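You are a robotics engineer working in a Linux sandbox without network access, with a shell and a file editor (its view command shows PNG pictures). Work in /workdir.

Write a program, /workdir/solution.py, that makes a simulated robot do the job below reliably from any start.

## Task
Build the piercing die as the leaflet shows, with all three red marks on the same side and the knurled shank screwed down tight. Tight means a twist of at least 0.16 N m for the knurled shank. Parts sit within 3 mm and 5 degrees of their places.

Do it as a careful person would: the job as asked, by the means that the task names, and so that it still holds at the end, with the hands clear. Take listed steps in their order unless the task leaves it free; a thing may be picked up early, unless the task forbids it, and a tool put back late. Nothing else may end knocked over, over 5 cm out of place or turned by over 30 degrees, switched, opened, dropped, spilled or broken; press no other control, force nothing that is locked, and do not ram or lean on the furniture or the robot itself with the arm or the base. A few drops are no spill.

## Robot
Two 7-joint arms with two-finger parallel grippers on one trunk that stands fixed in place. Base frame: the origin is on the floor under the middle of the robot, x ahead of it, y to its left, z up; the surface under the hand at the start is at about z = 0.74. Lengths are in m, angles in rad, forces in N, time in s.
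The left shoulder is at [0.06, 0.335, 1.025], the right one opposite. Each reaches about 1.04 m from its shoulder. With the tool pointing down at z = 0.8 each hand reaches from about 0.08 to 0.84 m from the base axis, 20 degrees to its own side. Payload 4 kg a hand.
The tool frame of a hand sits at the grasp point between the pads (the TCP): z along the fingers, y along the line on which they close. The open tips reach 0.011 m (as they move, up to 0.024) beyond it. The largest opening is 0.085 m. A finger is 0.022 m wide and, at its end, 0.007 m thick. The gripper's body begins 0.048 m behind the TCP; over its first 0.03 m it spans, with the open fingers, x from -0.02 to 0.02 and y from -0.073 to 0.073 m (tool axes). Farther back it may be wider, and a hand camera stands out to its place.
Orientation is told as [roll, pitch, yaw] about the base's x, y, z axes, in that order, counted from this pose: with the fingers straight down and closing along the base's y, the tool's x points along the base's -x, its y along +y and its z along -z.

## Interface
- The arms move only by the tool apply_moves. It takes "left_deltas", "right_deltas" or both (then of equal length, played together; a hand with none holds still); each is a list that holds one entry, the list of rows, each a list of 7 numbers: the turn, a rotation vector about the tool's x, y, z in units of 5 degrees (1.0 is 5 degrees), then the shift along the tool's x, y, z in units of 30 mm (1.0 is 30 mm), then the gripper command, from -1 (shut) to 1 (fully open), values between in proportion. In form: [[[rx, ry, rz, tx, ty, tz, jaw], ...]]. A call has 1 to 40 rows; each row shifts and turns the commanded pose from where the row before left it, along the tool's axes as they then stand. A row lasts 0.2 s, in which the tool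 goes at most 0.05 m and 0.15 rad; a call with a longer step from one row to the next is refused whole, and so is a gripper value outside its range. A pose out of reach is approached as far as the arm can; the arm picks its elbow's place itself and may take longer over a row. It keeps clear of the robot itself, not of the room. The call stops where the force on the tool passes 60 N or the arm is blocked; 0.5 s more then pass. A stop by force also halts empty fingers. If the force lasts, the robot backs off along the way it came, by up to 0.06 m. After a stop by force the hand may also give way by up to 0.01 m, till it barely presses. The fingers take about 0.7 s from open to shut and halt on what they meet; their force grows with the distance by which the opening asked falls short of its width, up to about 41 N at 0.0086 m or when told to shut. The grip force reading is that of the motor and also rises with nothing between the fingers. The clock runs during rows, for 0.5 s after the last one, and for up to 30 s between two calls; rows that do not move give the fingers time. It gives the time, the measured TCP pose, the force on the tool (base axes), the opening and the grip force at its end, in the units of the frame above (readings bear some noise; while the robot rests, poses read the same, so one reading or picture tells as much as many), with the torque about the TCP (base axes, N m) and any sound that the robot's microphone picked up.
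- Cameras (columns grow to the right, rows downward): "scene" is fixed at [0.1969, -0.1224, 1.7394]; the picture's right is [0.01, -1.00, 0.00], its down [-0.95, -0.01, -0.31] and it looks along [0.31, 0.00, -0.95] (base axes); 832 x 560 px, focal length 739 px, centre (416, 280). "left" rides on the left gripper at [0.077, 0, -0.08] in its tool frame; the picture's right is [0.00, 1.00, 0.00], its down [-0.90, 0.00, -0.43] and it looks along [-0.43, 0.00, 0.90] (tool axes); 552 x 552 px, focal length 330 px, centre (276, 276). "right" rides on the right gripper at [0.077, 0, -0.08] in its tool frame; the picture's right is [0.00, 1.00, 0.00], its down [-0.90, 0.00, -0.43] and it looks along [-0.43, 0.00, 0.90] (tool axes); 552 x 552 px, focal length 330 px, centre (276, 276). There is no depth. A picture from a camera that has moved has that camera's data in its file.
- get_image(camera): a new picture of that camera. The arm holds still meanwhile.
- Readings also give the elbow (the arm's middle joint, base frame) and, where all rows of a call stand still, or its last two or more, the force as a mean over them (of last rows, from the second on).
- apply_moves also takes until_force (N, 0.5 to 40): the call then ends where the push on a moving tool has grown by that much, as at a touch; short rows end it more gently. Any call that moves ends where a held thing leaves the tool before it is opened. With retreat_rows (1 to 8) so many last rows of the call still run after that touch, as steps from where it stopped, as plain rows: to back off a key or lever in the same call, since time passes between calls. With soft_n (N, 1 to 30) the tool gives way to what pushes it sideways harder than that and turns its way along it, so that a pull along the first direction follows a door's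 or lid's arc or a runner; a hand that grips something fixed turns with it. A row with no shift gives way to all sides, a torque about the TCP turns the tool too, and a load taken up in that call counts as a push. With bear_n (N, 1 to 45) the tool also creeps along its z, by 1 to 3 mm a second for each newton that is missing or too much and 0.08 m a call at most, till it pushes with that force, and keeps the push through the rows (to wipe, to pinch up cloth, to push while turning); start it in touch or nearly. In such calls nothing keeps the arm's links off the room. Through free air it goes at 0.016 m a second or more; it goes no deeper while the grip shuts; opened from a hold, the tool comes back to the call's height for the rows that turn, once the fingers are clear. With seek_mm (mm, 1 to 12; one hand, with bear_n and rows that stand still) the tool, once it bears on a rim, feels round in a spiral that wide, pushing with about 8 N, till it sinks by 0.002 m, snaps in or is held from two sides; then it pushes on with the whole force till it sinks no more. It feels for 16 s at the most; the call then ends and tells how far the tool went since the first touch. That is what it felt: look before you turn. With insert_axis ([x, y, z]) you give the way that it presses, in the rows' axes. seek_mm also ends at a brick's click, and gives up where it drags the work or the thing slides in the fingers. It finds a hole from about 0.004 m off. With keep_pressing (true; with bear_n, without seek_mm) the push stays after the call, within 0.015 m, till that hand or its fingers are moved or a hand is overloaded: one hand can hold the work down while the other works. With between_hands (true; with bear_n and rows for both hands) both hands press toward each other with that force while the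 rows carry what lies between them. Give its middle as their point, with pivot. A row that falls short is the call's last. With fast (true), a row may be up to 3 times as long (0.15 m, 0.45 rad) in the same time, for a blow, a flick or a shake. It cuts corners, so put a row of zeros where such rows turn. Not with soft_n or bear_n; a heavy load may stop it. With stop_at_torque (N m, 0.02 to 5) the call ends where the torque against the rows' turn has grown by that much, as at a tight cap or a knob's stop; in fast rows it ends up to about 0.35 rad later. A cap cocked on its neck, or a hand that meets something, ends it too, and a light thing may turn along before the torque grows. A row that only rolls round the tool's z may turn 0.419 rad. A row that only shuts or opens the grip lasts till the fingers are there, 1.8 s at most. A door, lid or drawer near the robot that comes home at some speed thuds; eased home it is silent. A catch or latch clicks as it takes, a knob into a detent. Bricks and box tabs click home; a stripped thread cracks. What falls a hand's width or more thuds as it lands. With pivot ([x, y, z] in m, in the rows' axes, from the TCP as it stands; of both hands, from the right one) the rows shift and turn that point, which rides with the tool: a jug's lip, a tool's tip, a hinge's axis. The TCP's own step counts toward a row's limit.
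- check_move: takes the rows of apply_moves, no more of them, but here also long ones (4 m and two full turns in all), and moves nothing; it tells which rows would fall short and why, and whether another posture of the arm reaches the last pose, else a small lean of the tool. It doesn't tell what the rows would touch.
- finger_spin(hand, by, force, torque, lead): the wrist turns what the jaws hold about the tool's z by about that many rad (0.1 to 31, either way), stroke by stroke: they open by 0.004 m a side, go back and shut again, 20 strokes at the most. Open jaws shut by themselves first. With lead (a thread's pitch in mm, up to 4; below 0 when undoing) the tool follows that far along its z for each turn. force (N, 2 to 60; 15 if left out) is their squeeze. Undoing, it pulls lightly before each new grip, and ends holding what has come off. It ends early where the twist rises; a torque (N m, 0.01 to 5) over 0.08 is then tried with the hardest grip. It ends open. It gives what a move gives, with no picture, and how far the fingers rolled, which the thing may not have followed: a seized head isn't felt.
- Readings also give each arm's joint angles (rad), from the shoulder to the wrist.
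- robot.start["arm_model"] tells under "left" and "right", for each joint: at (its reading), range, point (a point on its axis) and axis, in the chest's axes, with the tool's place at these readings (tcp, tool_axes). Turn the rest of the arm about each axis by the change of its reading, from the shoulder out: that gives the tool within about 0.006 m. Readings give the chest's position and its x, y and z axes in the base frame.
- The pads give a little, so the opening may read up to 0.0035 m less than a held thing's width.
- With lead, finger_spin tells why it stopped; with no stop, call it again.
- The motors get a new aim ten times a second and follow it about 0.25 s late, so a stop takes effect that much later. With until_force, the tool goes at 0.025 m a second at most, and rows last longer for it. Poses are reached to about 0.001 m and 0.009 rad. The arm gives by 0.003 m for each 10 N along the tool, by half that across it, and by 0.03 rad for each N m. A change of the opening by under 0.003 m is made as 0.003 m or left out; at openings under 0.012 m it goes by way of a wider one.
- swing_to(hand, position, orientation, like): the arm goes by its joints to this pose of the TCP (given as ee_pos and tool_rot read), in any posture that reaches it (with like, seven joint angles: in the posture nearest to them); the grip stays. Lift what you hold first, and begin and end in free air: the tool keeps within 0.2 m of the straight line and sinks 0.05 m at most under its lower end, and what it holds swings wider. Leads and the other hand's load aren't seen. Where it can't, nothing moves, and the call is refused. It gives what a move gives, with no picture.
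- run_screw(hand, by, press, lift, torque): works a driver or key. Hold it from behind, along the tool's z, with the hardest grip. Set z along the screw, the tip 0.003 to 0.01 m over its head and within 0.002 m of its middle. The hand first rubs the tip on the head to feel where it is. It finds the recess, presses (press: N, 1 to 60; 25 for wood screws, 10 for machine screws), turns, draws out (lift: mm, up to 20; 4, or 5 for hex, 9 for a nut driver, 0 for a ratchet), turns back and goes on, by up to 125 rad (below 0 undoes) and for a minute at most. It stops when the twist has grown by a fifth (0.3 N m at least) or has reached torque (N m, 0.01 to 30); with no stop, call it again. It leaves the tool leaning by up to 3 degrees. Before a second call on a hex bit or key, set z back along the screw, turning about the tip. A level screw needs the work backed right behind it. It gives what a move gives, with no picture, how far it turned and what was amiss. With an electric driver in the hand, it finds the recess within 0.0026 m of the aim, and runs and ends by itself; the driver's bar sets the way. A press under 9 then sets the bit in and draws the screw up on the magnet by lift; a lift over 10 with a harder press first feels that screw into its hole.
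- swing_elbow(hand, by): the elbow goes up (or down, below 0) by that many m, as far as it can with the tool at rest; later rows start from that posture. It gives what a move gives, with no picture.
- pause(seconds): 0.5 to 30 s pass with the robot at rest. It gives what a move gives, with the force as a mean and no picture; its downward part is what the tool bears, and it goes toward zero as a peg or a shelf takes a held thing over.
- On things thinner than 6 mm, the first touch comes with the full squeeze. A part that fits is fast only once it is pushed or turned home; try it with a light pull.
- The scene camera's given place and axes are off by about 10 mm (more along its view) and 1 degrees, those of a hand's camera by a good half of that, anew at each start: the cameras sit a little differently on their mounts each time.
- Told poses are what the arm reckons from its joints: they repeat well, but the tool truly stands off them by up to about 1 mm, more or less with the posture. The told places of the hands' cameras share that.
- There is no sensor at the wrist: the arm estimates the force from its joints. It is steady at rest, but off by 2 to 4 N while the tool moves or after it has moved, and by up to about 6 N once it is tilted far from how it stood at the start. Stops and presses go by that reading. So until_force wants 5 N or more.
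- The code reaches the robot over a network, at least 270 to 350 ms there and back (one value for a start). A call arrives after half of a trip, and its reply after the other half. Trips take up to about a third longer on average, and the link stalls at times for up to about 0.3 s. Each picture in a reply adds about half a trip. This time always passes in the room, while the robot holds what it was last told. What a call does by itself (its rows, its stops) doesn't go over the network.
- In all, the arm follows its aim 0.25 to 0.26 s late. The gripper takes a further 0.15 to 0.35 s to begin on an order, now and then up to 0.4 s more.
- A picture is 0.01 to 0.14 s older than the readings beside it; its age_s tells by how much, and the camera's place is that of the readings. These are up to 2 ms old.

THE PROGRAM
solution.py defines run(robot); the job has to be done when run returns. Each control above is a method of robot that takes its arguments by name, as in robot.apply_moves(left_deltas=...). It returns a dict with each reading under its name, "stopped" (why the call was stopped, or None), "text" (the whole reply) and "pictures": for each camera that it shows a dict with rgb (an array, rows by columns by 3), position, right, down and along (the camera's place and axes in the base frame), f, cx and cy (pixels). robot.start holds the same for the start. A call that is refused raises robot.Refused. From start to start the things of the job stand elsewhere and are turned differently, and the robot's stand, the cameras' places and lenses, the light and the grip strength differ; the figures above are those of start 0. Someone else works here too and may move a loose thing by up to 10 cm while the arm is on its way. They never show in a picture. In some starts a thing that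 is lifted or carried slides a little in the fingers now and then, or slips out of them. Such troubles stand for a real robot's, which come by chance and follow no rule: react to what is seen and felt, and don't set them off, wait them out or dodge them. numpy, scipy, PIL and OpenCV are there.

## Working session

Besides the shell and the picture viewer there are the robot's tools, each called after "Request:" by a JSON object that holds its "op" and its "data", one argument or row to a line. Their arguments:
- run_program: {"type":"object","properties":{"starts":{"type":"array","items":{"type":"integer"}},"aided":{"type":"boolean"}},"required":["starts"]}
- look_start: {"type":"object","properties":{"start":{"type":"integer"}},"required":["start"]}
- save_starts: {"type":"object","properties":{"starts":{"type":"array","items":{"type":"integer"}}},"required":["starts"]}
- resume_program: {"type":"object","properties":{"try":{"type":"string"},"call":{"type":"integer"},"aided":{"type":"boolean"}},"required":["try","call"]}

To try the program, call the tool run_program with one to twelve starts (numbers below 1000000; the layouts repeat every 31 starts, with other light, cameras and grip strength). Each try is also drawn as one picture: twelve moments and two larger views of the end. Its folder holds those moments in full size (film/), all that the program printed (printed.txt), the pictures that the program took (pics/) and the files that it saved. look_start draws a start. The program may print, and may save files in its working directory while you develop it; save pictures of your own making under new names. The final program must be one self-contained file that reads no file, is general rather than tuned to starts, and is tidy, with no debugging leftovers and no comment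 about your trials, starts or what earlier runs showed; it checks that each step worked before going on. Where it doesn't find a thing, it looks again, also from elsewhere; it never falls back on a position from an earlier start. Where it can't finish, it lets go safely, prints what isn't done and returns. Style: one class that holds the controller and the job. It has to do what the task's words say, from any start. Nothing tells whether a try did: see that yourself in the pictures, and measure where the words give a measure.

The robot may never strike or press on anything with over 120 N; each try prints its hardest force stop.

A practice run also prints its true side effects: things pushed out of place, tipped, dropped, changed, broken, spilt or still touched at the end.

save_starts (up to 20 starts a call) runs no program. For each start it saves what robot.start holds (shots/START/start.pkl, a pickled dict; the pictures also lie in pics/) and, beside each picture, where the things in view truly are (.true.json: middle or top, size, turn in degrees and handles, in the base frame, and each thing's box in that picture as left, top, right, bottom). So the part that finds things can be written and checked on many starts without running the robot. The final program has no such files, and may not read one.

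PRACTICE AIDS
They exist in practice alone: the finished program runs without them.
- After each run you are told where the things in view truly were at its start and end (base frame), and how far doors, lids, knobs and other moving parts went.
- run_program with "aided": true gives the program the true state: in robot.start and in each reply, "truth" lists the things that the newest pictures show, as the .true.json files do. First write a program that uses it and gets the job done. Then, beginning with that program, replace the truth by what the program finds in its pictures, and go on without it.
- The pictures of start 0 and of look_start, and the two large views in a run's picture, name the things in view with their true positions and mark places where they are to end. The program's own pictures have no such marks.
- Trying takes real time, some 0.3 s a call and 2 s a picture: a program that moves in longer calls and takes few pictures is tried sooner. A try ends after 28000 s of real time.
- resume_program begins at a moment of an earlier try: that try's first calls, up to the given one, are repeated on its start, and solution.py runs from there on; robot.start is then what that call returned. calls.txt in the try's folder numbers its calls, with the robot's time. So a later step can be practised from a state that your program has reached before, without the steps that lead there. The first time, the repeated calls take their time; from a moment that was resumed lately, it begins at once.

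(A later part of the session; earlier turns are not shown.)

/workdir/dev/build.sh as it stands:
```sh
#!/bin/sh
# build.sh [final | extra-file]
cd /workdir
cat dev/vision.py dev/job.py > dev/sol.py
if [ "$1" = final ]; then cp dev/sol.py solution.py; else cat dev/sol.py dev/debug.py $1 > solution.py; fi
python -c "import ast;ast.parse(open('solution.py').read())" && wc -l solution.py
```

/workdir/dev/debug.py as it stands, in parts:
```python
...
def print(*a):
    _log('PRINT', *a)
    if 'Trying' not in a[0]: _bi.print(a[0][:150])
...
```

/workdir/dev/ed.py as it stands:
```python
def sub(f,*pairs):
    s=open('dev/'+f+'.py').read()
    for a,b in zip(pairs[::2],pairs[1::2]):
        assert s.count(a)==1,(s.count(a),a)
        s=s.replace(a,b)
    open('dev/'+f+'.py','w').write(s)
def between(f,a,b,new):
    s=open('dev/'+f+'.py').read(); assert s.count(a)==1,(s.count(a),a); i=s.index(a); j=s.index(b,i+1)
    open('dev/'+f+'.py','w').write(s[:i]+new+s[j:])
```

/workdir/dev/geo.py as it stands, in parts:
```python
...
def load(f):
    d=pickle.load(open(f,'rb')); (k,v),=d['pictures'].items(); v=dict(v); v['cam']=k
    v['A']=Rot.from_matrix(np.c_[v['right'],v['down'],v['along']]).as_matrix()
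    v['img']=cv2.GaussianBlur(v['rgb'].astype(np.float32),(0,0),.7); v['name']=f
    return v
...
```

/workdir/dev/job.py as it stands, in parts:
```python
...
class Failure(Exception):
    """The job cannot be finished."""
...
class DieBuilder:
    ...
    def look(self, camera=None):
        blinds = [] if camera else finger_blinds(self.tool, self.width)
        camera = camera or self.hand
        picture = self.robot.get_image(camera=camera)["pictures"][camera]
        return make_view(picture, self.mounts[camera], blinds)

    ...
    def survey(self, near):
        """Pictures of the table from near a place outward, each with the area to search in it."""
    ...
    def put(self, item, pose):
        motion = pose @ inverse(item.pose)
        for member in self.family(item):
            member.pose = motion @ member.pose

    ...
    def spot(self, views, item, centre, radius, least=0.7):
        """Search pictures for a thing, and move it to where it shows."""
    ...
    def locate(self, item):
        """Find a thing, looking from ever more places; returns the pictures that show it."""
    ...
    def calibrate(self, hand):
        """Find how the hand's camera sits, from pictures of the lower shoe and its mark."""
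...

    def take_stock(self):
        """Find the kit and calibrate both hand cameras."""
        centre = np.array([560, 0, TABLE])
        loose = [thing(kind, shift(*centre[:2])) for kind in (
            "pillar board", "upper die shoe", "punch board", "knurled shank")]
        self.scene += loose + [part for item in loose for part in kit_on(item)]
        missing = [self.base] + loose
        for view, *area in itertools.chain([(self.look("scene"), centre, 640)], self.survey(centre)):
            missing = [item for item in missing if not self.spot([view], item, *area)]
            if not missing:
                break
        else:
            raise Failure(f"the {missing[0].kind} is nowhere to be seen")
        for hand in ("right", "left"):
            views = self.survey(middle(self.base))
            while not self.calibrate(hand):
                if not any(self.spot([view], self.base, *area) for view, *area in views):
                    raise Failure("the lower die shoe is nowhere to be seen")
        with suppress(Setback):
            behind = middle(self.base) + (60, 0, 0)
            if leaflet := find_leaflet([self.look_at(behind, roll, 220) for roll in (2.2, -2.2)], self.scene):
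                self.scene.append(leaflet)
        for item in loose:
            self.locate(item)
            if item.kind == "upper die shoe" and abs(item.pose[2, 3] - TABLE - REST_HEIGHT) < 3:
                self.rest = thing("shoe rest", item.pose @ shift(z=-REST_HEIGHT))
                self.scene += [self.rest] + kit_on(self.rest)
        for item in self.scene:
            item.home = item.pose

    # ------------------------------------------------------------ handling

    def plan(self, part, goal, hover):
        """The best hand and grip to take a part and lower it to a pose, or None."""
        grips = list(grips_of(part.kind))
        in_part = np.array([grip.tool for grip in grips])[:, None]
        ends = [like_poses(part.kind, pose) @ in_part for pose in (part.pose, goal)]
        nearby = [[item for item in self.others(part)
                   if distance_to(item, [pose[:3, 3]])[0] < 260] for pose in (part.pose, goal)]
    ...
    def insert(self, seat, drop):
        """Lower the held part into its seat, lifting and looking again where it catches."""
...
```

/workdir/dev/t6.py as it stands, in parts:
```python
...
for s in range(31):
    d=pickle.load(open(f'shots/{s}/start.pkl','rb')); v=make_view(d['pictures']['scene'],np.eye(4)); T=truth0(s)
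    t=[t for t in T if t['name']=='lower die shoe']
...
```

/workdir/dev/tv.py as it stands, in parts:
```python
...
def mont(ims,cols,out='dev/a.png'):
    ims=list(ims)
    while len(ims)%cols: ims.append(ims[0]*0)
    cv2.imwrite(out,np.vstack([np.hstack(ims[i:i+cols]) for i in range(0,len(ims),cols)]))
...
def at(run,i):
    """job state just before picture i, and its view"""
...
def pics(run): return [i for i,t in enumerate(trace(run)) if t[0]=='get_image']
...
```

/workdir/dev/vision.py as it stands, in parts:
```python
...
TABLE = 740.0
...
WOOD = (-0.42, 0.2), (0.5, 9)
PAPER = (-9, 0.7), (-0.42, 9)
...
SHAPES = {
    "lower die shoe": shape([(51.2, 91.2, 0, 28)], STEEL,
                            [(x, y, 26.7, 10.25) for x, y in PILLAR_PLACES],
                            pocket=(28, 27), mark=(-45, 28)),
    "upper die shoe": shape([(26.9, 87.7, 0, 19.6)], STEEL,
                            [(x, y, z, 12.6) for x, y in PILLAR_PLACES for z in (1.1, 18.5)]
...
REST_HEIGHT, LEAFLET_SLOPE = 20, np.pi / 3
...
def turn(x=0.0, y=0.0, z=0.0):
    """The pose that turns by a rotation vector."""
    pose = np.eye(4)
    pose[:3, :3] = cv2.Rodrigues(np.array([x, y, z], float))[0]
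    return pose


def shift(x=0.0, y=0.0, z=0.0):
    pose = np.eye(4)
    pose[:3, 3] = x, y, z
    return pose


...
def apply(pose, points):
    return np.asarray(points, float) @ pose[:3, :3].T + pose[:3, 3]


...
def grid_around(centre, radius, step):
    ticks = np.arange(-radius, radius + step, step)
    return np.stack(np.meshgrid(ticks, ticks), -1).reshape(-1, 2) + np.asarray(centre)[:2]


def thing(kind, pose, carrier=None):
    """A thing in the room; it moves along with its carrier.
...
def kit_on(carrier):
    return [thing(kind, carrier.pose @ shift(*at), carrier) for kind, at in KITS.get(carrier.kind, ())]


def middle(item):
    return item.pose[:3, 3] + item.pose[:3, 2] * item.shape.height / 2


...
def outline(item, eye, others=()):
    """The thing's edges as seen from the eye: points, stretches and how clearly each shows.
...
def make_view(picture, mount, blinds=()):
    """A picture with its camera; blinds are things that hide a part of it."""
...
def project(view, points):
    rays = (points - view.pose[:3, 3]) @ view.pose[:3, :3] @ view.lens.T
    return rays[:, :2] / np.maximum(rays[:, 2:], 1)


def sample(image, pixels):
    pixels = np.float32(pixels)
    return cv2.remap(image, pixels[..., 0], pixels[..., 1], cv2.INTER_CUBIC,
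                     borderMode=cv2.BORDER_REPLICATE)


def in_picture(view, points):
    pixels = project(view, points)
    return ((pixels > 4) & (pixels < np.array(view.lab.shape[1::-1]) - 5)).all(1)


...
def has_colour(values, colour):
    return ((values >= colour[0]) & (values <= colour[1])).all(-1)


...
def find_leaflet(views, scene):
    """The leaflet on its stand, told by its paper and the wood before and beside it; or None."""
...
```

```bash
cd /workdir && cat dev/tv.py; ls shots | head -40; cat > dev/t16.py <<'E'
from tv import *
ims=[]
for run in ('010_start3','010_start4','010_start10','010_start9','010_start2','010_start5','009_start17','009_start23','009_start25'):
    j,v=at(run,pics(run)[0]); ims.append(cv2.resize(v.rgb[...,::-1],(520,350),interpolation=cv2.INTER_AREA))
mont(ims,3)
E
sh dev/build.sh; python dev/t16.py
```

```text
import sys,pickle,glob,time,json; sys.path.insert(0,'dev')
from sol import *
CAM=shift(77,-1,-78.6); CAM[:3,:3]=Rotation.from_matrix(np.c_[[0,1,0],[-.9026,0,-.4305],[-.4305,0,.9026]]).as_matrix()
def loadv(f,mount=np.eye(4),w=None):
    d=pickle.load(open(f,'rb')); (k,p),=d['pictures'].items()
    v=make_view(p,mount); v.rgb=p['rgb']; v.truth=d.get('truth')
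    if k!='scene':
        v.tool=v.told@inverse(CAM); v.blinds=finger_blinds(v.tool,d['state'][k+'_width']*1e3 if 'state' in d else 85)
    return v
def draw(v,items,scene=None,sc=1):
    im=cv2.resize(v.rgb[...,::-1].copy(),None,fx=sc,fy=sc,interpolation=cv2.INTER_CUBIC)
    for it in items:
        P,_,_=outline(it,v.pose[:3,3],list(scene or items)+v.blinds)
        for u in (project(v,P)+.5)*sc:
            if abs(u).max()<5000: cv2.circle(im,(int(u[0]),int(u[1])),0 if sc<2 else 1,(0,255,0),-1)
    return im
def mont(ims,cols,out='dev/a.png'):
    ims=list(ims)
    while len(ims)%cols: ims.append(ims[0]*0)
    cv2.imwrite(out,np.vstack([np.hstack(ims[i:i+cols]) for i in range(0,len(ims),cols)]))
def lev(z): return lambda g: np.full(len(g),z)
def truth0(s): return json.load(open(f'shots/{s%31}/pics/000_scene.true.json'))['things']
import copy,os,functools
@functools.lru_cache(4)
def trace(run):
    T=pickle.load(open(f'runs/{run}/trace.pkl','rb')); return T
class Fake:
    class Refused(Exception): pass
    def __init__(s,st): s.start=st
    def check_move(s,**k): return {'text':'ok'}
def at(run,i):
    """job state just before picture i, and its view"""
    T=trace(run); name,kw,r,st=T[i]; cam=kw['camera']
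    f=sorted((f for f in glob.glob(f'runs/{run}/pics/*.png') if '/000_' not in f),key=lambda f:int(os.path.basename(f).split('_')[0]))[pics(run).index(i)]
    p=dict(r['pictures'][cam]); p['rgb']=cv2.imread(f)[...,::-1].copy()
    j=DieBuilder(Fake(T[0][2])); vars(j).update(copy.deepcopy(st))
    for it in j.scene: it.shape=SHAPES[it.kind]; vars(it).setdefault('doubted',False); vars(it).setdefault('likely',[]); vars(it).setdefault('home',it.pose); vars(it).setdefault('last_held',None)
    j.robot.get_image=lambda camera:{'pictures':{camera:p}}
    v=j.look('scene' if cam=='scene' else None); v.rgb=p['rgb']; v.truth=r.get('truth')
    return j,v
def pics(run): return [i for i,t in enumerate(trace(run)) if t[0]=='get_image']
def zoom(v,items,scene,centre,half=70,size=440,label='',raw=False):
    c=np.clip(project(v,np.array([centre]))[0],0,830).astype(int); sc=size/(2*half+1)
    im=cv2.getRectSubPix(v.rgb[...,::-1].copy(),(2*half+1,)*2,tuple(map(float,c))); im=(255*(im/255.)**.75).astype(np.uint8)
    im=cv2.resize(im,(size,size),interpolation=cv2.INTER_CUBIC)
    for it in ([] if raw else items):
        m=match_edges(v,[it],scene,1.25)
        if m:
            for u,s in zip((project(v,m.points)-c+half+.5)*sc,m.strength): cv2.circle(im,(int(u[0]),int(u[1])),1,(0,255,0) if s>.5 else (0,0,255),-1)
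    cv2.putText(im,label,(4,14),0,.45,(0,255,255),1); return im
0
1
10
11
12
13
14
15
16
17
18
19
2
20
21
22
23
24
25
26
27
28
29
3
30
4
5
6
7
8
9
1733 solution.py
```

View /workdir/dev/a.png

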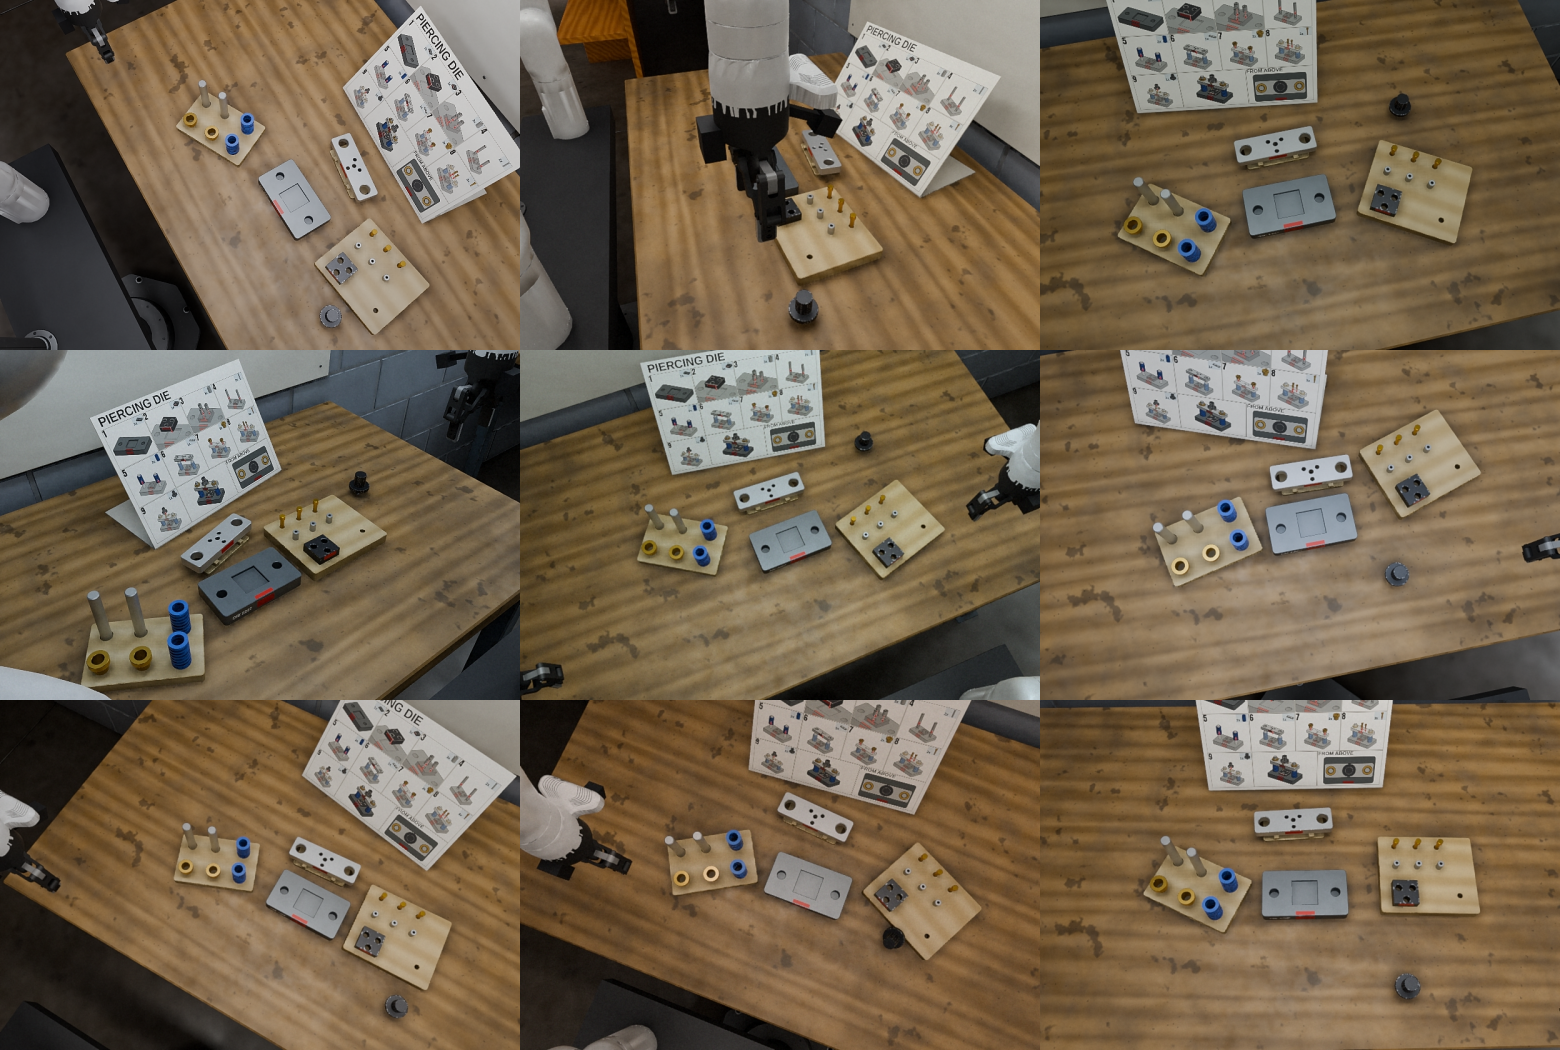

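```bash
cd /workdir && cat > dev/e.py <<'E'
import sys; sys.path.insert(0,'dev')
from ed import *
between('vision','def find_leaflet','def fit_mount','''def find_leaflet(view):
    """The leaflet on its stand, told by its paper and the wood before and beside it; or None."""
    def votes(points, colour):
        points = (places[:, None] + points).reshape(-1, 3)
        pixels = project(view, points).reshape(len(places), -1, 2)
        agree = np.where(has_colour(sample(view.colour, pixels), colour), 1, -1.5)
        return (agree * in_picture(view, points).reshape(agree.shape)).mean(1)

    a, b, _, thickness = SHAPES["leaflet"].solids[0]
    stand = turn(y=-LEAFLET_SLOPE) @ shift(a, 0, -thickness)
    across = np.outer((-1, 1), (30, 90, 150, b - 20, b - 5)).ravel()
    paper = apply(stand, [(up - a, y, thickness) for up in (4, 12, 30, 100, 200) for y in across])
    wood = ([(-x, y, 0) for x in (4, 12, 30) for y in across]
            + [(x, side * (b + y), 0) for x in (0, 30, 60) for y in (20, 80) for side in (-1, 1)])
    places = np.pad(grid_around((900, 0), 320, 8), [(0, 0), (0, 1)], constant_values=TABLE)
    fits = []
    for yaw in np.arange(-0.6, 0.61, 0.04):
        scores = np.minimum(votes(apply(turn(z=yaw), paper), PAPER), votes(apply(turn(z=yaw), wood), WOOD))
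        fits.append((scores.max(), shift(*places[scores.argmax()]) @ turn(z=yaw) @ stand))
    score, pose = max(fits, key=lambda fit: fit[0])
    find_leaflet.score = score
    return thing("leaflet", pose) if score > 0.2 else None


''')
E
python dev/e.py; sh dev/build.sh; cat > dev/t15.py <<'E'
from tv import *
ims=[]
V=[at(run,pics(run)[0])[1] for run in ('010_start3','010_start4','010_start9','009_start17')]
for s in range(31):
    p=pickle.load(open(f'shots/{s}/start.pkl','rb'))['pictures']['scene']; v=make_view(p,np.eye(4)); v.rgb=p['rgb']; V.append(v)
for n,v in enumerate(V):
    t0=time.time(); L=find_leaflet(v)
    im=v.rgb[...,::-1].copy()
    if L:
      for u in project(v,outline(L,v.pose[:3,3])[0]):
        if abs(u).max()<2000: cv2.circle(im,tuple(map(int,u)),4,(0,255,0),-1)
    im=cv2.resize(im,(260,175),interpolation=cv2.INTER_AREA); cv2.putText(im,'%d %.2f'%(n-4,find_leaflet.score),(4,168),0,.45,(0,255,255),1); ims.append(im)
print(time.time()-t0)
mont(ims,6)
E
python dev/t15.py
```

```text
1733 solution.py
4.95841121673584
```

View /workdir/dev/a.png

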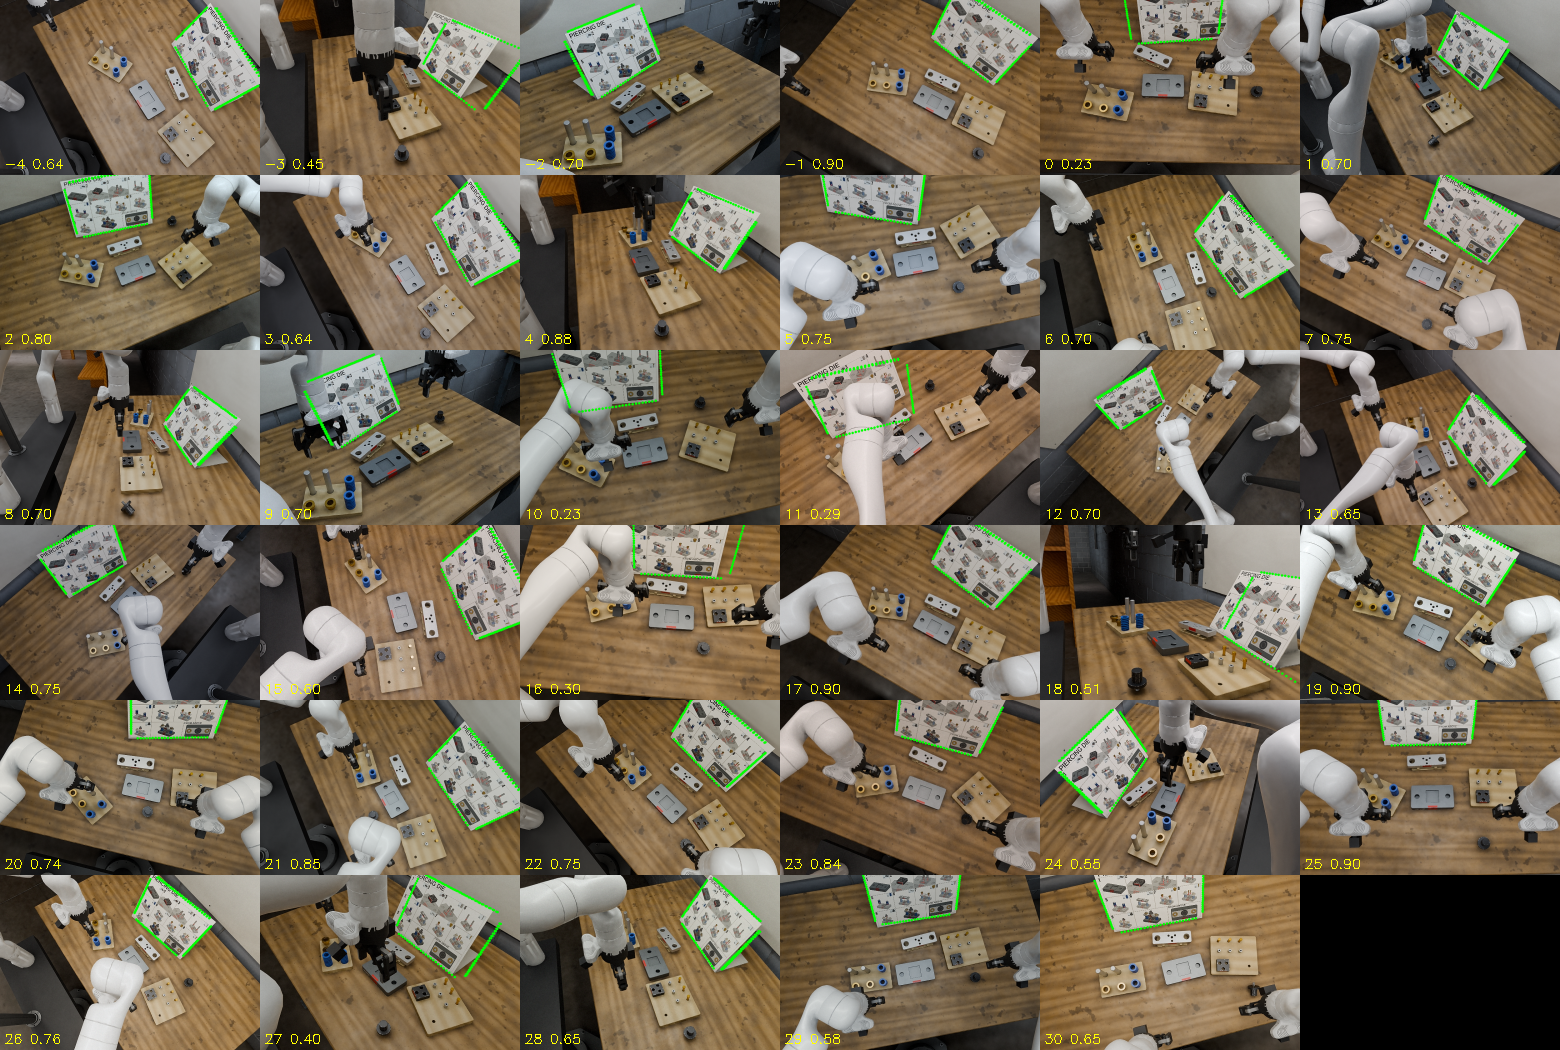

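```bash
cd /workdir && cat > dev/e.py <<'E'
import sys; sys.path.insert(0,'dev')
from ed import *
sub('vision','''    find_leaflet.score = score
''','','score > 0.2 else','score > 0.4 else')
between('job','    def take_stock','    # ------------------------------------------------------------ handling','''    def take_stock(self):
        """Find the kit and the leaflet, and calibrate both hand cameras."""
        centre, overview = np.array([560, 0, TABLE]), self.look("scene")
        leaflet = find_leaflet(overview)
        loose = [thing(kind, shift(*centre[:2])) for kind in (
            "pillar board", "upper die shoe", "punch board", "knurled shank")]
        self.scene += loose + [part for item in loose for part in kit_on(item)] + [leaflet] * bool(leaflet)
        missing = [self.base] + loose
        for view, *area in itertools.chain([(overview, centre, 640)], self.survey(centre)):
            missing = [item for item in missing if not self.spot([view], item, *area)]
            if not missing:
                break
        else:
            raise Failure(f"the {missing[0].kind} is nowhere to be seen")
        rough = [middle(item) for item in loose]
        for hand in ("right", "left"):
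            views = self.survey(middle(self.base))
            while not self.calibrate(hand):
                if not any(self.spot([view], self.base, *area) for view, *area in views):
                    raise Failure("the lower die shoe is nowhere to be seen")
        for item in loose:
            self.locate(item)
            if item.kind == "upper die shoe" and abs(item.pose[2, 3] - TABLE - REST_HEIGHT) < 3:
                self.rest = thing("shoe rest", item.pose @ shift(z=-REST_HEIGHT))
                self.scene += [self.rest] + kit_on(self.rest)
        if leaflet:
            errors = np.subtract([middle(item) for item in loose], rough)
            self.put(leaflet, shift(*np.median(errors, axis=0)[:2]) @ leaflet.pose)
        for item in self.scene:
            item.home = item.pose

''')
E
python dev/e.py; sh dev/build.sh; python dev/t8.py 010_4:129,131:insert2:120 010_10:232,234:spring1:120 010_9:543,545:shank:120 010_2:80,82:insert:120
```

```text
1733 solution.py
010_4:129,131:insert2:120 82 ['0.68 [ 1.9  0.5 -0. ] t0/0', '0.63 [2.  0.6 0.1] t2/0', '0.63 [2.  0.6 0.2] t1/0'] 9s
010_10:232,234:spring1:120 77 ['0.76 [-0.5 -0.2  0.8] t90/89', '0.76 [-0.4 -0.5  0.8] t90/89', '0.75 [-0.4 -0.5  0.8] t90/89'] 19s
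010_9:543,545:shank:120 82 ['0.79 [-0.6  0.8  0.5] t5/5', '0.78 [-0.6  0.8  0.4] t5/5', '0.78 [-0.6  0.8  0.3] t5/5'] 26s
010_2:80,82:insert:120 64 ['0.73 [ 0.1 -0.2 -0.4] t90/90', '0.70 [ 0.1  0.  -0.4] t90/90', '0.68 [ 0.7 -0.4 -0.5] t89/90'] 6s
```

View /workdir/dev/a.png

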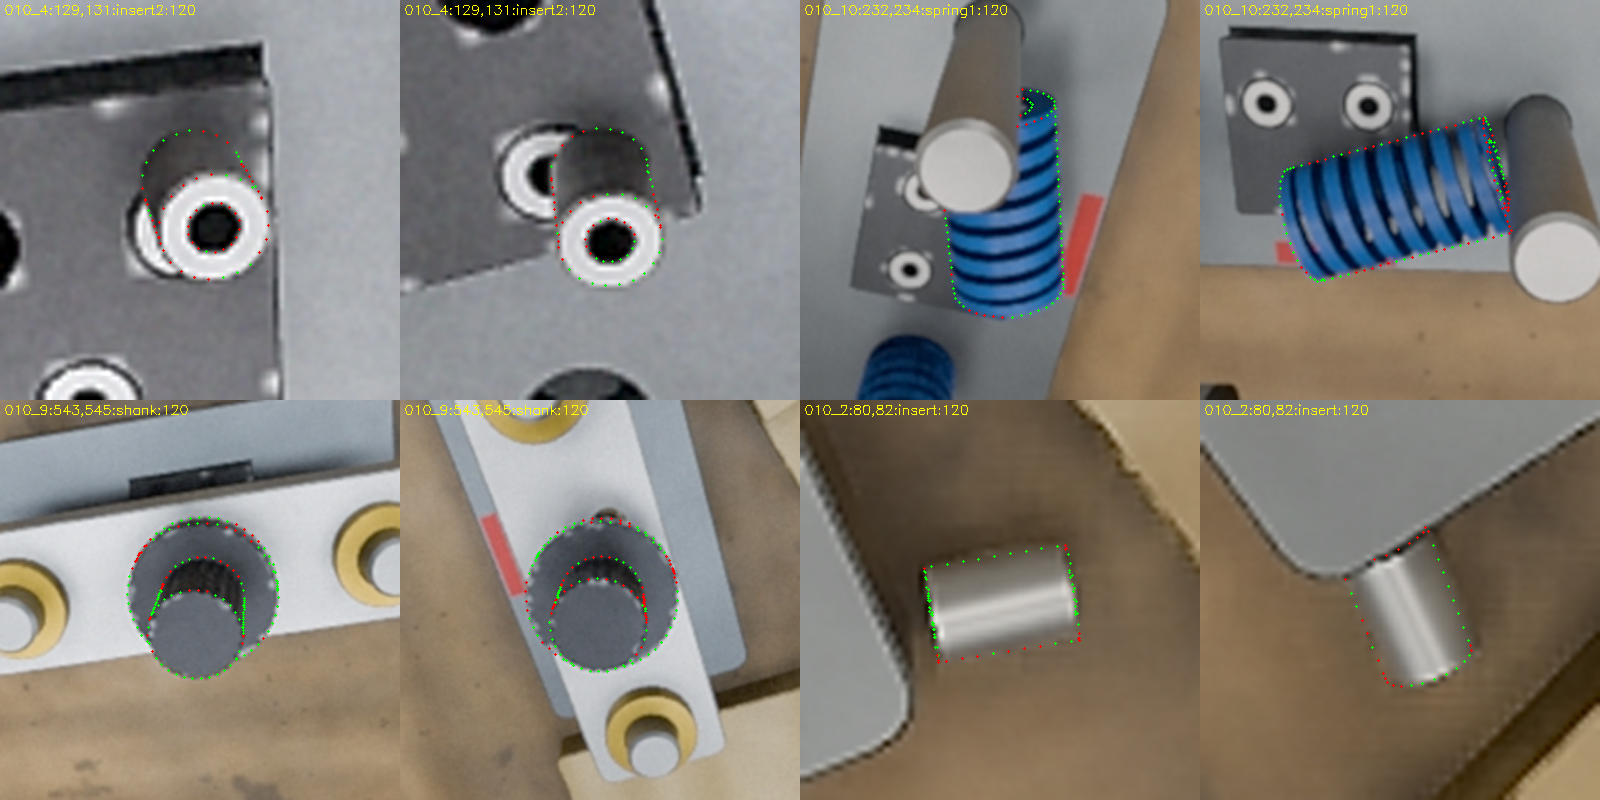

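```bash
cd /workdir && cat dev/t4.py dev/t9.py dev/t12.py; python dev/t8.py
```

```text
from tv import *
# offline planner: all steps from the state before the first pick
for run in sys.argv[1:]:
    run=run.replace('_','_start'); T=trace(run); P=pics(run)
    k=next((n for n,i in enumerate(P) if T[i][3]['held']),len(P))-1
    j,v=at(run,P[k]); j.bad_picks=[]; j.built=[j.base]; o=[]; t0=time.time()
    up=j.scene[2]; j.scene+=[thing(kind,up.pose@shift(*a)) for kind,a in REST]
    for kind,step in STEPS.items():
        seats=[Record(carrier=c,at=shift(x,y,step.foot),**vars(step)) for c in j.built if c.kind==step.on for x,y in step.places]
        for part,seat in zip([t for t in j.scene if t.kind==kind],seats):
            for drop in step.drops:
                r=j.plan(part,shift(z=drop)@seat_pose(seat),seat.depth+12-drop)
                if r: break
            o.append(kind.split()[1][:3]+(' %s%.1f g%.1f d%d l%.0f/%.0f'%(r.hand[0],r.cost,r.grip.cost,drop,*[np.degrees(posture_of(r.hand,t).lean) for t in (r.pick,r.place)]) if r else ' NONE'))
            part.pose=seat_pose(seat); part.carrier=seat.carrier; j.built.append(part)
    print(run,', '.join(o),'%.0fs'%(time.time()-t0))
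from tv import *
# random drops: can the planner get the part to its seat?
run=sys.argv[1].replace('_','_start'); N=int(sys.argv[2]); T=trace(run); P=pics(run)
k=next((n for n,i in enumerate(P) if T[i][3]['held']),len(P))-1
j,v=at(run,P[k]); j.bad_picks=[]; j.built=[j.base]; rng=np.random.default_rng(0)
up=j.scene[2]
if not any(t.kind=='shoe rest' for t in j.scene): j.scene+=[thing(kind,up.pose@shift(*a)) for kind,a in REST]
fm=lambda r:'%s%.1f/%.1f l%.0f/%.0f'%(r.hand[0],r.cost,r.grip.cost,*[np.degrees(posture_of(r.hand,t).lean) for t in (r.pick,r.place)])
def take(part,plan): o.append('lay '+fm(plan)); part.pose=plan.place@inverse(plan.pick)@part.pose; o.append('t%.0f'%np.degrees(tilt_of(part.pose)))
j.take=take; j.set_down=lambda t:None
for kind,step in STEPS.items():
    seats=[Record(carrier=c,at=shift(x,y,step.foot),**vars(step)) for c in j.built if c.kind==step.on for x,y in step.places]
    for n,(part,seat) in enumerate(zip([t for t in j.scene if t.kind==kind],seats)):
        if n==0 and part.shape.round and (len(sys.argv)<4 or sys.argv[3] in kind):
          home=middle(part); t0=time.time(); O=[]
          for trial in range(N):
            while 1:
                xy=home+(middle(j.base)-home)*rng.random()+rng.normal(0,30,3); R=resting_poses(kind)[1:]
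                part.pose=shift(*xy[:2],TABLE+rng.choice([0,20,24,28]))@turn(z=rng.uniform(0,6.3))@R[rng.integers(len(R))]
                S=surface(part); low=np.r_[xy[:2],S[:,2].min()-2]; oth=without(j.scene,part)
                if min(distance_to(t,S).min() for t in oth)>-.1 and (low[2]<TABLE or min(distance_to(t,[low])[0] for t in oth)<0): break
            o=['t%.0f z%.0f'%(np.degrees(tilt_of(part.pose)),low[2]-738)]
            for _ in range(4):
                for drop in step.drops:
                    r=j.plan(part,shift(z=drop)@seat_pose(seat),seat.depth+12-drop)
                    if r: break
                if r: o.append('OK d%d '%drop+fm(r)); break
                try: j.turn_over(part)
                except Setback: o.append('STUCK'); break
            O.append(' '.join(o))
          print(kind,'%.0fs'%(time.time()-t0),' | '.join(O),flush=True)
        part.pose=seat_pose(seat); part.carrier=seat.carrier; j.built.append(part)
from tv import *
j,v=at('009_start17',199); j.falls=[]
up=j.scene[2]; print(middle(up),tilt_of(up.pose))
t=time.time(); print(j.plan(up,up.pose,0),time.time()-t)
for r in (0,1):
  t=time.time()
  for hand,a,b in itertools.islice(shoves(up,[x for x in without(j.scene,up) if r or 'rest' not in x.kind]),3):
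    print(hand,np.round(a[:3,3]),np.round(b[:3,3]),vars(posture_of(hand,b)),time.time()-t)
0 0.98 [529. -89. 754.] | 0.93 [-5. 12. 20.] t1/0 | 0.99 [ 2. 10. -0.] t0/0 | 0.95 [ 498. -313.  752.] | 0.51 [296. 149.  -5.] t24/0 33s
1 0.46 [541. -64. 754.] | 0.24 [ 407. -308.   -0.] t0/0 | 0.41 [-185. -255.   -0.] t0/0 | 0.42 [ 588. -127.  752.] | 0.76 [6. 6. 0.] t109/109 60s
2 0.95 [ 579. -116.  774.] | 0.97 [684. 133. 750.] | 1.00 [  9. -21.  -0.] t0/0 | 0.90 [ -2. -16.  18.] t1/0 | 0.94 [  8. -28.  -0.] t0/0 19s
4 0.48 [ 863. -115.  754.] | 0.30 [ 321. -322.   -0.] t0/0 | 0.83 [-1.  4. -0.] t0/0 | 0.77 [ 571. -268.  752.] | 0.95 [-4. -1. -0.] t0/0 46s
5 1.00 [612. -86. 754.] | 0.95 [30. 13. -0.] t0/0 | 0.99 [ 40.  12. -20.] t0/0 | 0.94 [ 706. -351.  752.] | 0.98 [33. 14. -0.] t0/0 20s
6 1.00 [668.  99. 754.] | 0.97 [624. 332. 750.] | 1.00 [ -8.   6. -20.] t0/0 | 0.95 [-12.   1.  -0.] t0/0 | 0.99 [-14.   1.  -0.] t0/0 12s
23 0.98 [534.  90. 754.] | 0.97 [ 4. -6. -0.] t0/0 | 1.00 [ 6. -9. -0.] t0/0 | 0.89 [ 590. -166.  767.] | 0.82 [  1. -13.   0.] t42/41 31s
25 0.99 [697. -53. 754.] | 0.97 [716. 177. 750.] | 1.00 [16. -2. -0.] t0/0 | 0.94 [16.  0. -0.] t0/0 | 0.93 [18. -0. -0.] t0/0 20s
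```

```bash
cd /workdir && python - <<'E'
for f in ('t4','t9'):
    s=open(f'dev/{f}.py').read()
    s=s.replace("    up=j.scene[2]; j.scene+=[thing(kind,up.pose@shift(*a)) for kind,a in REST]\n","    j.scene+=[L]*bool(L:=find_leaflet(at(run,P[0])[1])) if (L:=1) else []; j.scene=[t if t!=1 else L for t in j.scene]\n")
    s=s.replace("if not any(t.kind=='shoe rest' for t in j.scene): j.scene+=[thing(kind,up.pose@shift(*a)) for kind,a in REST]\n","")
    open(f'dev/{f}.py','w').write(s)
E
(python dev/t4.py 009_0 009_1 009_17 009_23 > /tmp/a.txt &  python dev/t4.py 009_25 009_6 010_3 010_5 010_9 > /tmp/b.txt; wait); cat /tmp/a.txt /tmp/b.txt
```

```text
009_start0 blo r0.3 g0.0 d0 l0/0, ins r0.3 g0.0 d13 l0/0, ins r0.3 g0.0 d13 l0/0, ins r0.3 g0.0 d13 l0/0, pil r0.2 g0.0 d0 l0/0, pil l0.2 g0.0 d0 l0/0, spr r0.1 g0.0 d0 l0/0, spr r0.1 g0.0 d0 l0/0, die r0.1 g0.0 d0 l0/0, bus r0.4 g0.1 d5 l0/0, bus l0.3 g0.1 d5 l0/0, pun r0.2 g0.1 d6 l0/0, pun r0.2 g0.1 d6 l0/0, pun r0.2 g0.1 d6 l0/0, sha r0.0 g0.0 d0 l0/0 16s
009_start1 blo l0.4 g0.0 d0 l0/0, ins l0.4 g0.0 d13 l0/0, ins r0.6 g0.0 d13 l0/0, ins r0.6 g0.0 d13 l0/0, pil l0.0 g0.0 d0 l0/0, pil l0.0 g0.0 d0 l0/0, spr l0.0 g0.0 d0 l0/0, spr l0.0 g0.0 d0 l0/0, die l0.3 g0.0 d0 l0/0, bus l0.2 g0.1 d5 l0/0, bus l0.2 g0.1 d5 l0/0, pun l0.8 g0.1 d6 l0/0, pun r0.8 g0.1 d6 l0/0, pun r0.7 g0.1 d6 l0/0, sha NONE 16s
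009_start17 blo r0.7 g0.0 d0 l0/0, ins r1.3 g0.2 d13 l5/5, ins r1.1 g0.2 d13 l5/5, ins r0.6 g0.0 d13 l5/5, pil l1.3 g0.0 d0 l10/10, pil l0.4 g0.0 d0 l5/5, spr l1.4 g0.0 d0 l10/10, spr l0.6 g0.0 d0 l5/5, die l3.3 g1.2 d0 l17/17, bus l1.6 g0.1 d5 l10/10, bus l0.7 g0.1 d5 l0/0, pun r1.4 g0.1 d6 l15/15, pun r1.3 g0.1 d6 l10/10, pun r1.0 g0.1 d6 l10/10, sha r0.7 g0.0 d0 l10/10 12s
009_start23 blo r0.5 g0.0 d0 l0/0, ins r0.5 g0.0 d13 l0/0, ins r0.4 g0.0 d13 l0/0, ins r0.5 g0.0 d13 l0/0, pil l0.1 g0.0 d0 l0/0, pil l0.1 g0.0 d0 l0/0, spr l0.1 g0.0 d0 l0/0, spr l0.1 g0.0 d0 l0/0, die l0.2 g0.0 d0 l0/0, bus l0.3 g0.1 d5 l0/0, bus l0.3 g0.1 d5 l0/0, pun r0.5 g0.1 d6 l0/0, pun r0.3 g0.1 d6 l0/0, pun r0.4 g0.1 d6 l0/0, sha r1.8 g0.0 d0 l22/20 11s
009_start25 blo r0.4 g0.0 d0 l0/0, ins r0.9 g0.2 d13 l5/5, ins r0.7 g0.0 d13 l0/0, ins r0.5 g0.0 d13 l0/0, pil l1.7 g0.0 d0 l15/15, pil l0.8 g0.0 d0 l10/10, spr r1.7 g0.0 d0 l15/15, spr l0.8 g0.0 d0 l10/10, die r4.5 g1.6 d0 l25/25, bus l2.1 g0.1 d5 l15/15, bus l0.9 g0.1 d5 l5/5, pun r1.1 g0.1 d6 l10/10, pun r1.0 g0.1 d6 l10/10, pun r1.0 g0.1 d6 l5/5, sha r0.4 g0.0 d0 l5/5 15s
009_start6 blo l1.1 g0.0 d0 l5/5, ins l2.0 g0.4 d13 l10/10, ins r2.0 g0.4 d13 l10/10, ins r1.8 g0.4 d13 l10/10, pil l0.5 g0.0 d0 l5/5, pil l0.0 g0.0 d0 l0/0, spr l0.6 g0.0 d0 l5/5, spr l0.1 g0.0 d0 l0/0, die l3.5 g1.3 d0 l20/20, bus l0.8 g0.1 d5 l5/5, bus l0.2 g0.1 d5 l0/0, pun r2.1 g0.1 d6 l15/15, pun r2.0 g0.1 d6 l15/15, pun r1.9 g0.1 d6 l10/10, sha l2.9 g0.0 d0 l30/30 16s
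010_start3 blo r0.7 g0.0 d0 l1/5, ins r0.4 g0.0 d13 l0/0, ins r0.3 g0.0 d13 l0/0, ins r0.3 g0.0 d13 l0/0, pil l0.8 g0.0 d0 l5/5, pil l0.1 g0.0 d0 l0/0, spr l0.9 g0.0 d0 l10/10, spr l0.1 g0.0 d0 l0/0, die r3.4 g1.2 d0 l20/20, bus l1.1 g0.1 d5 l5/5, bus l0.3 g0.1 d5 l0/0, pun r0.7 g0.1 d6 l5/5, pun r0.6 g0.1 d6 l5/5, pun r0.6 g0.1 d6 l5/5, sha r0.2 g0.0 d0 l0/0 14s
010_start5 blo r0.3 g0.0 d0 l0/0, ins r0.3 g0.0 d13 l0/0, ins r0.3 g0.0 d13 l0/0, ins r0.3 g0.0 d13 l0/0, pil l1.2 g0.0 d0 l10/10, pil l0.2 g0.0 d0 l0/0, spr r0.6 g0.0 d0 l5/5, spr r0.1 g0.0 d0 l0/0, die r0.1 g0.0 d0 l0/0, bus r0.4 g0.1 d5 l0/0, bus l0.3 g0.1 d5 l0/0, pun r0.2 g0.1 d6 l0/0, pun r0.2 g0.1 d6 l0/0, pun r0.4 g0.1 d6 l0/0, sha r0.0 g0.0 d0 l0/0 12s
010_start9 blo r0.3 g0.0 d0 l0/0, ins r0.3 g0.0 d13 l0/0, ins r0.3 g0.0 d13 l0/0, ins r0.3 g0.0 d13 l0/0, pil l0.3 g0.0 d0 l0/0, pil l0.1 g0.0 d0 l0/0, spr r0.2 g0.0 d0 l0/0, spr l0.1 g0.0 d0 l0/0, die r0.1 g0.0 d0 l0/0, bus l0.6 g0.1 d5 l0/0, bus l0.3 g0.1 d5 l0/0, pun r0.2 g0.1 d6 l0/0, pun r0.2 g0.1 d6 l0/0, pun r0.2 g0.1 d6 l0/0, sha r0.0 g0.0 d0 l0/0 6s
```

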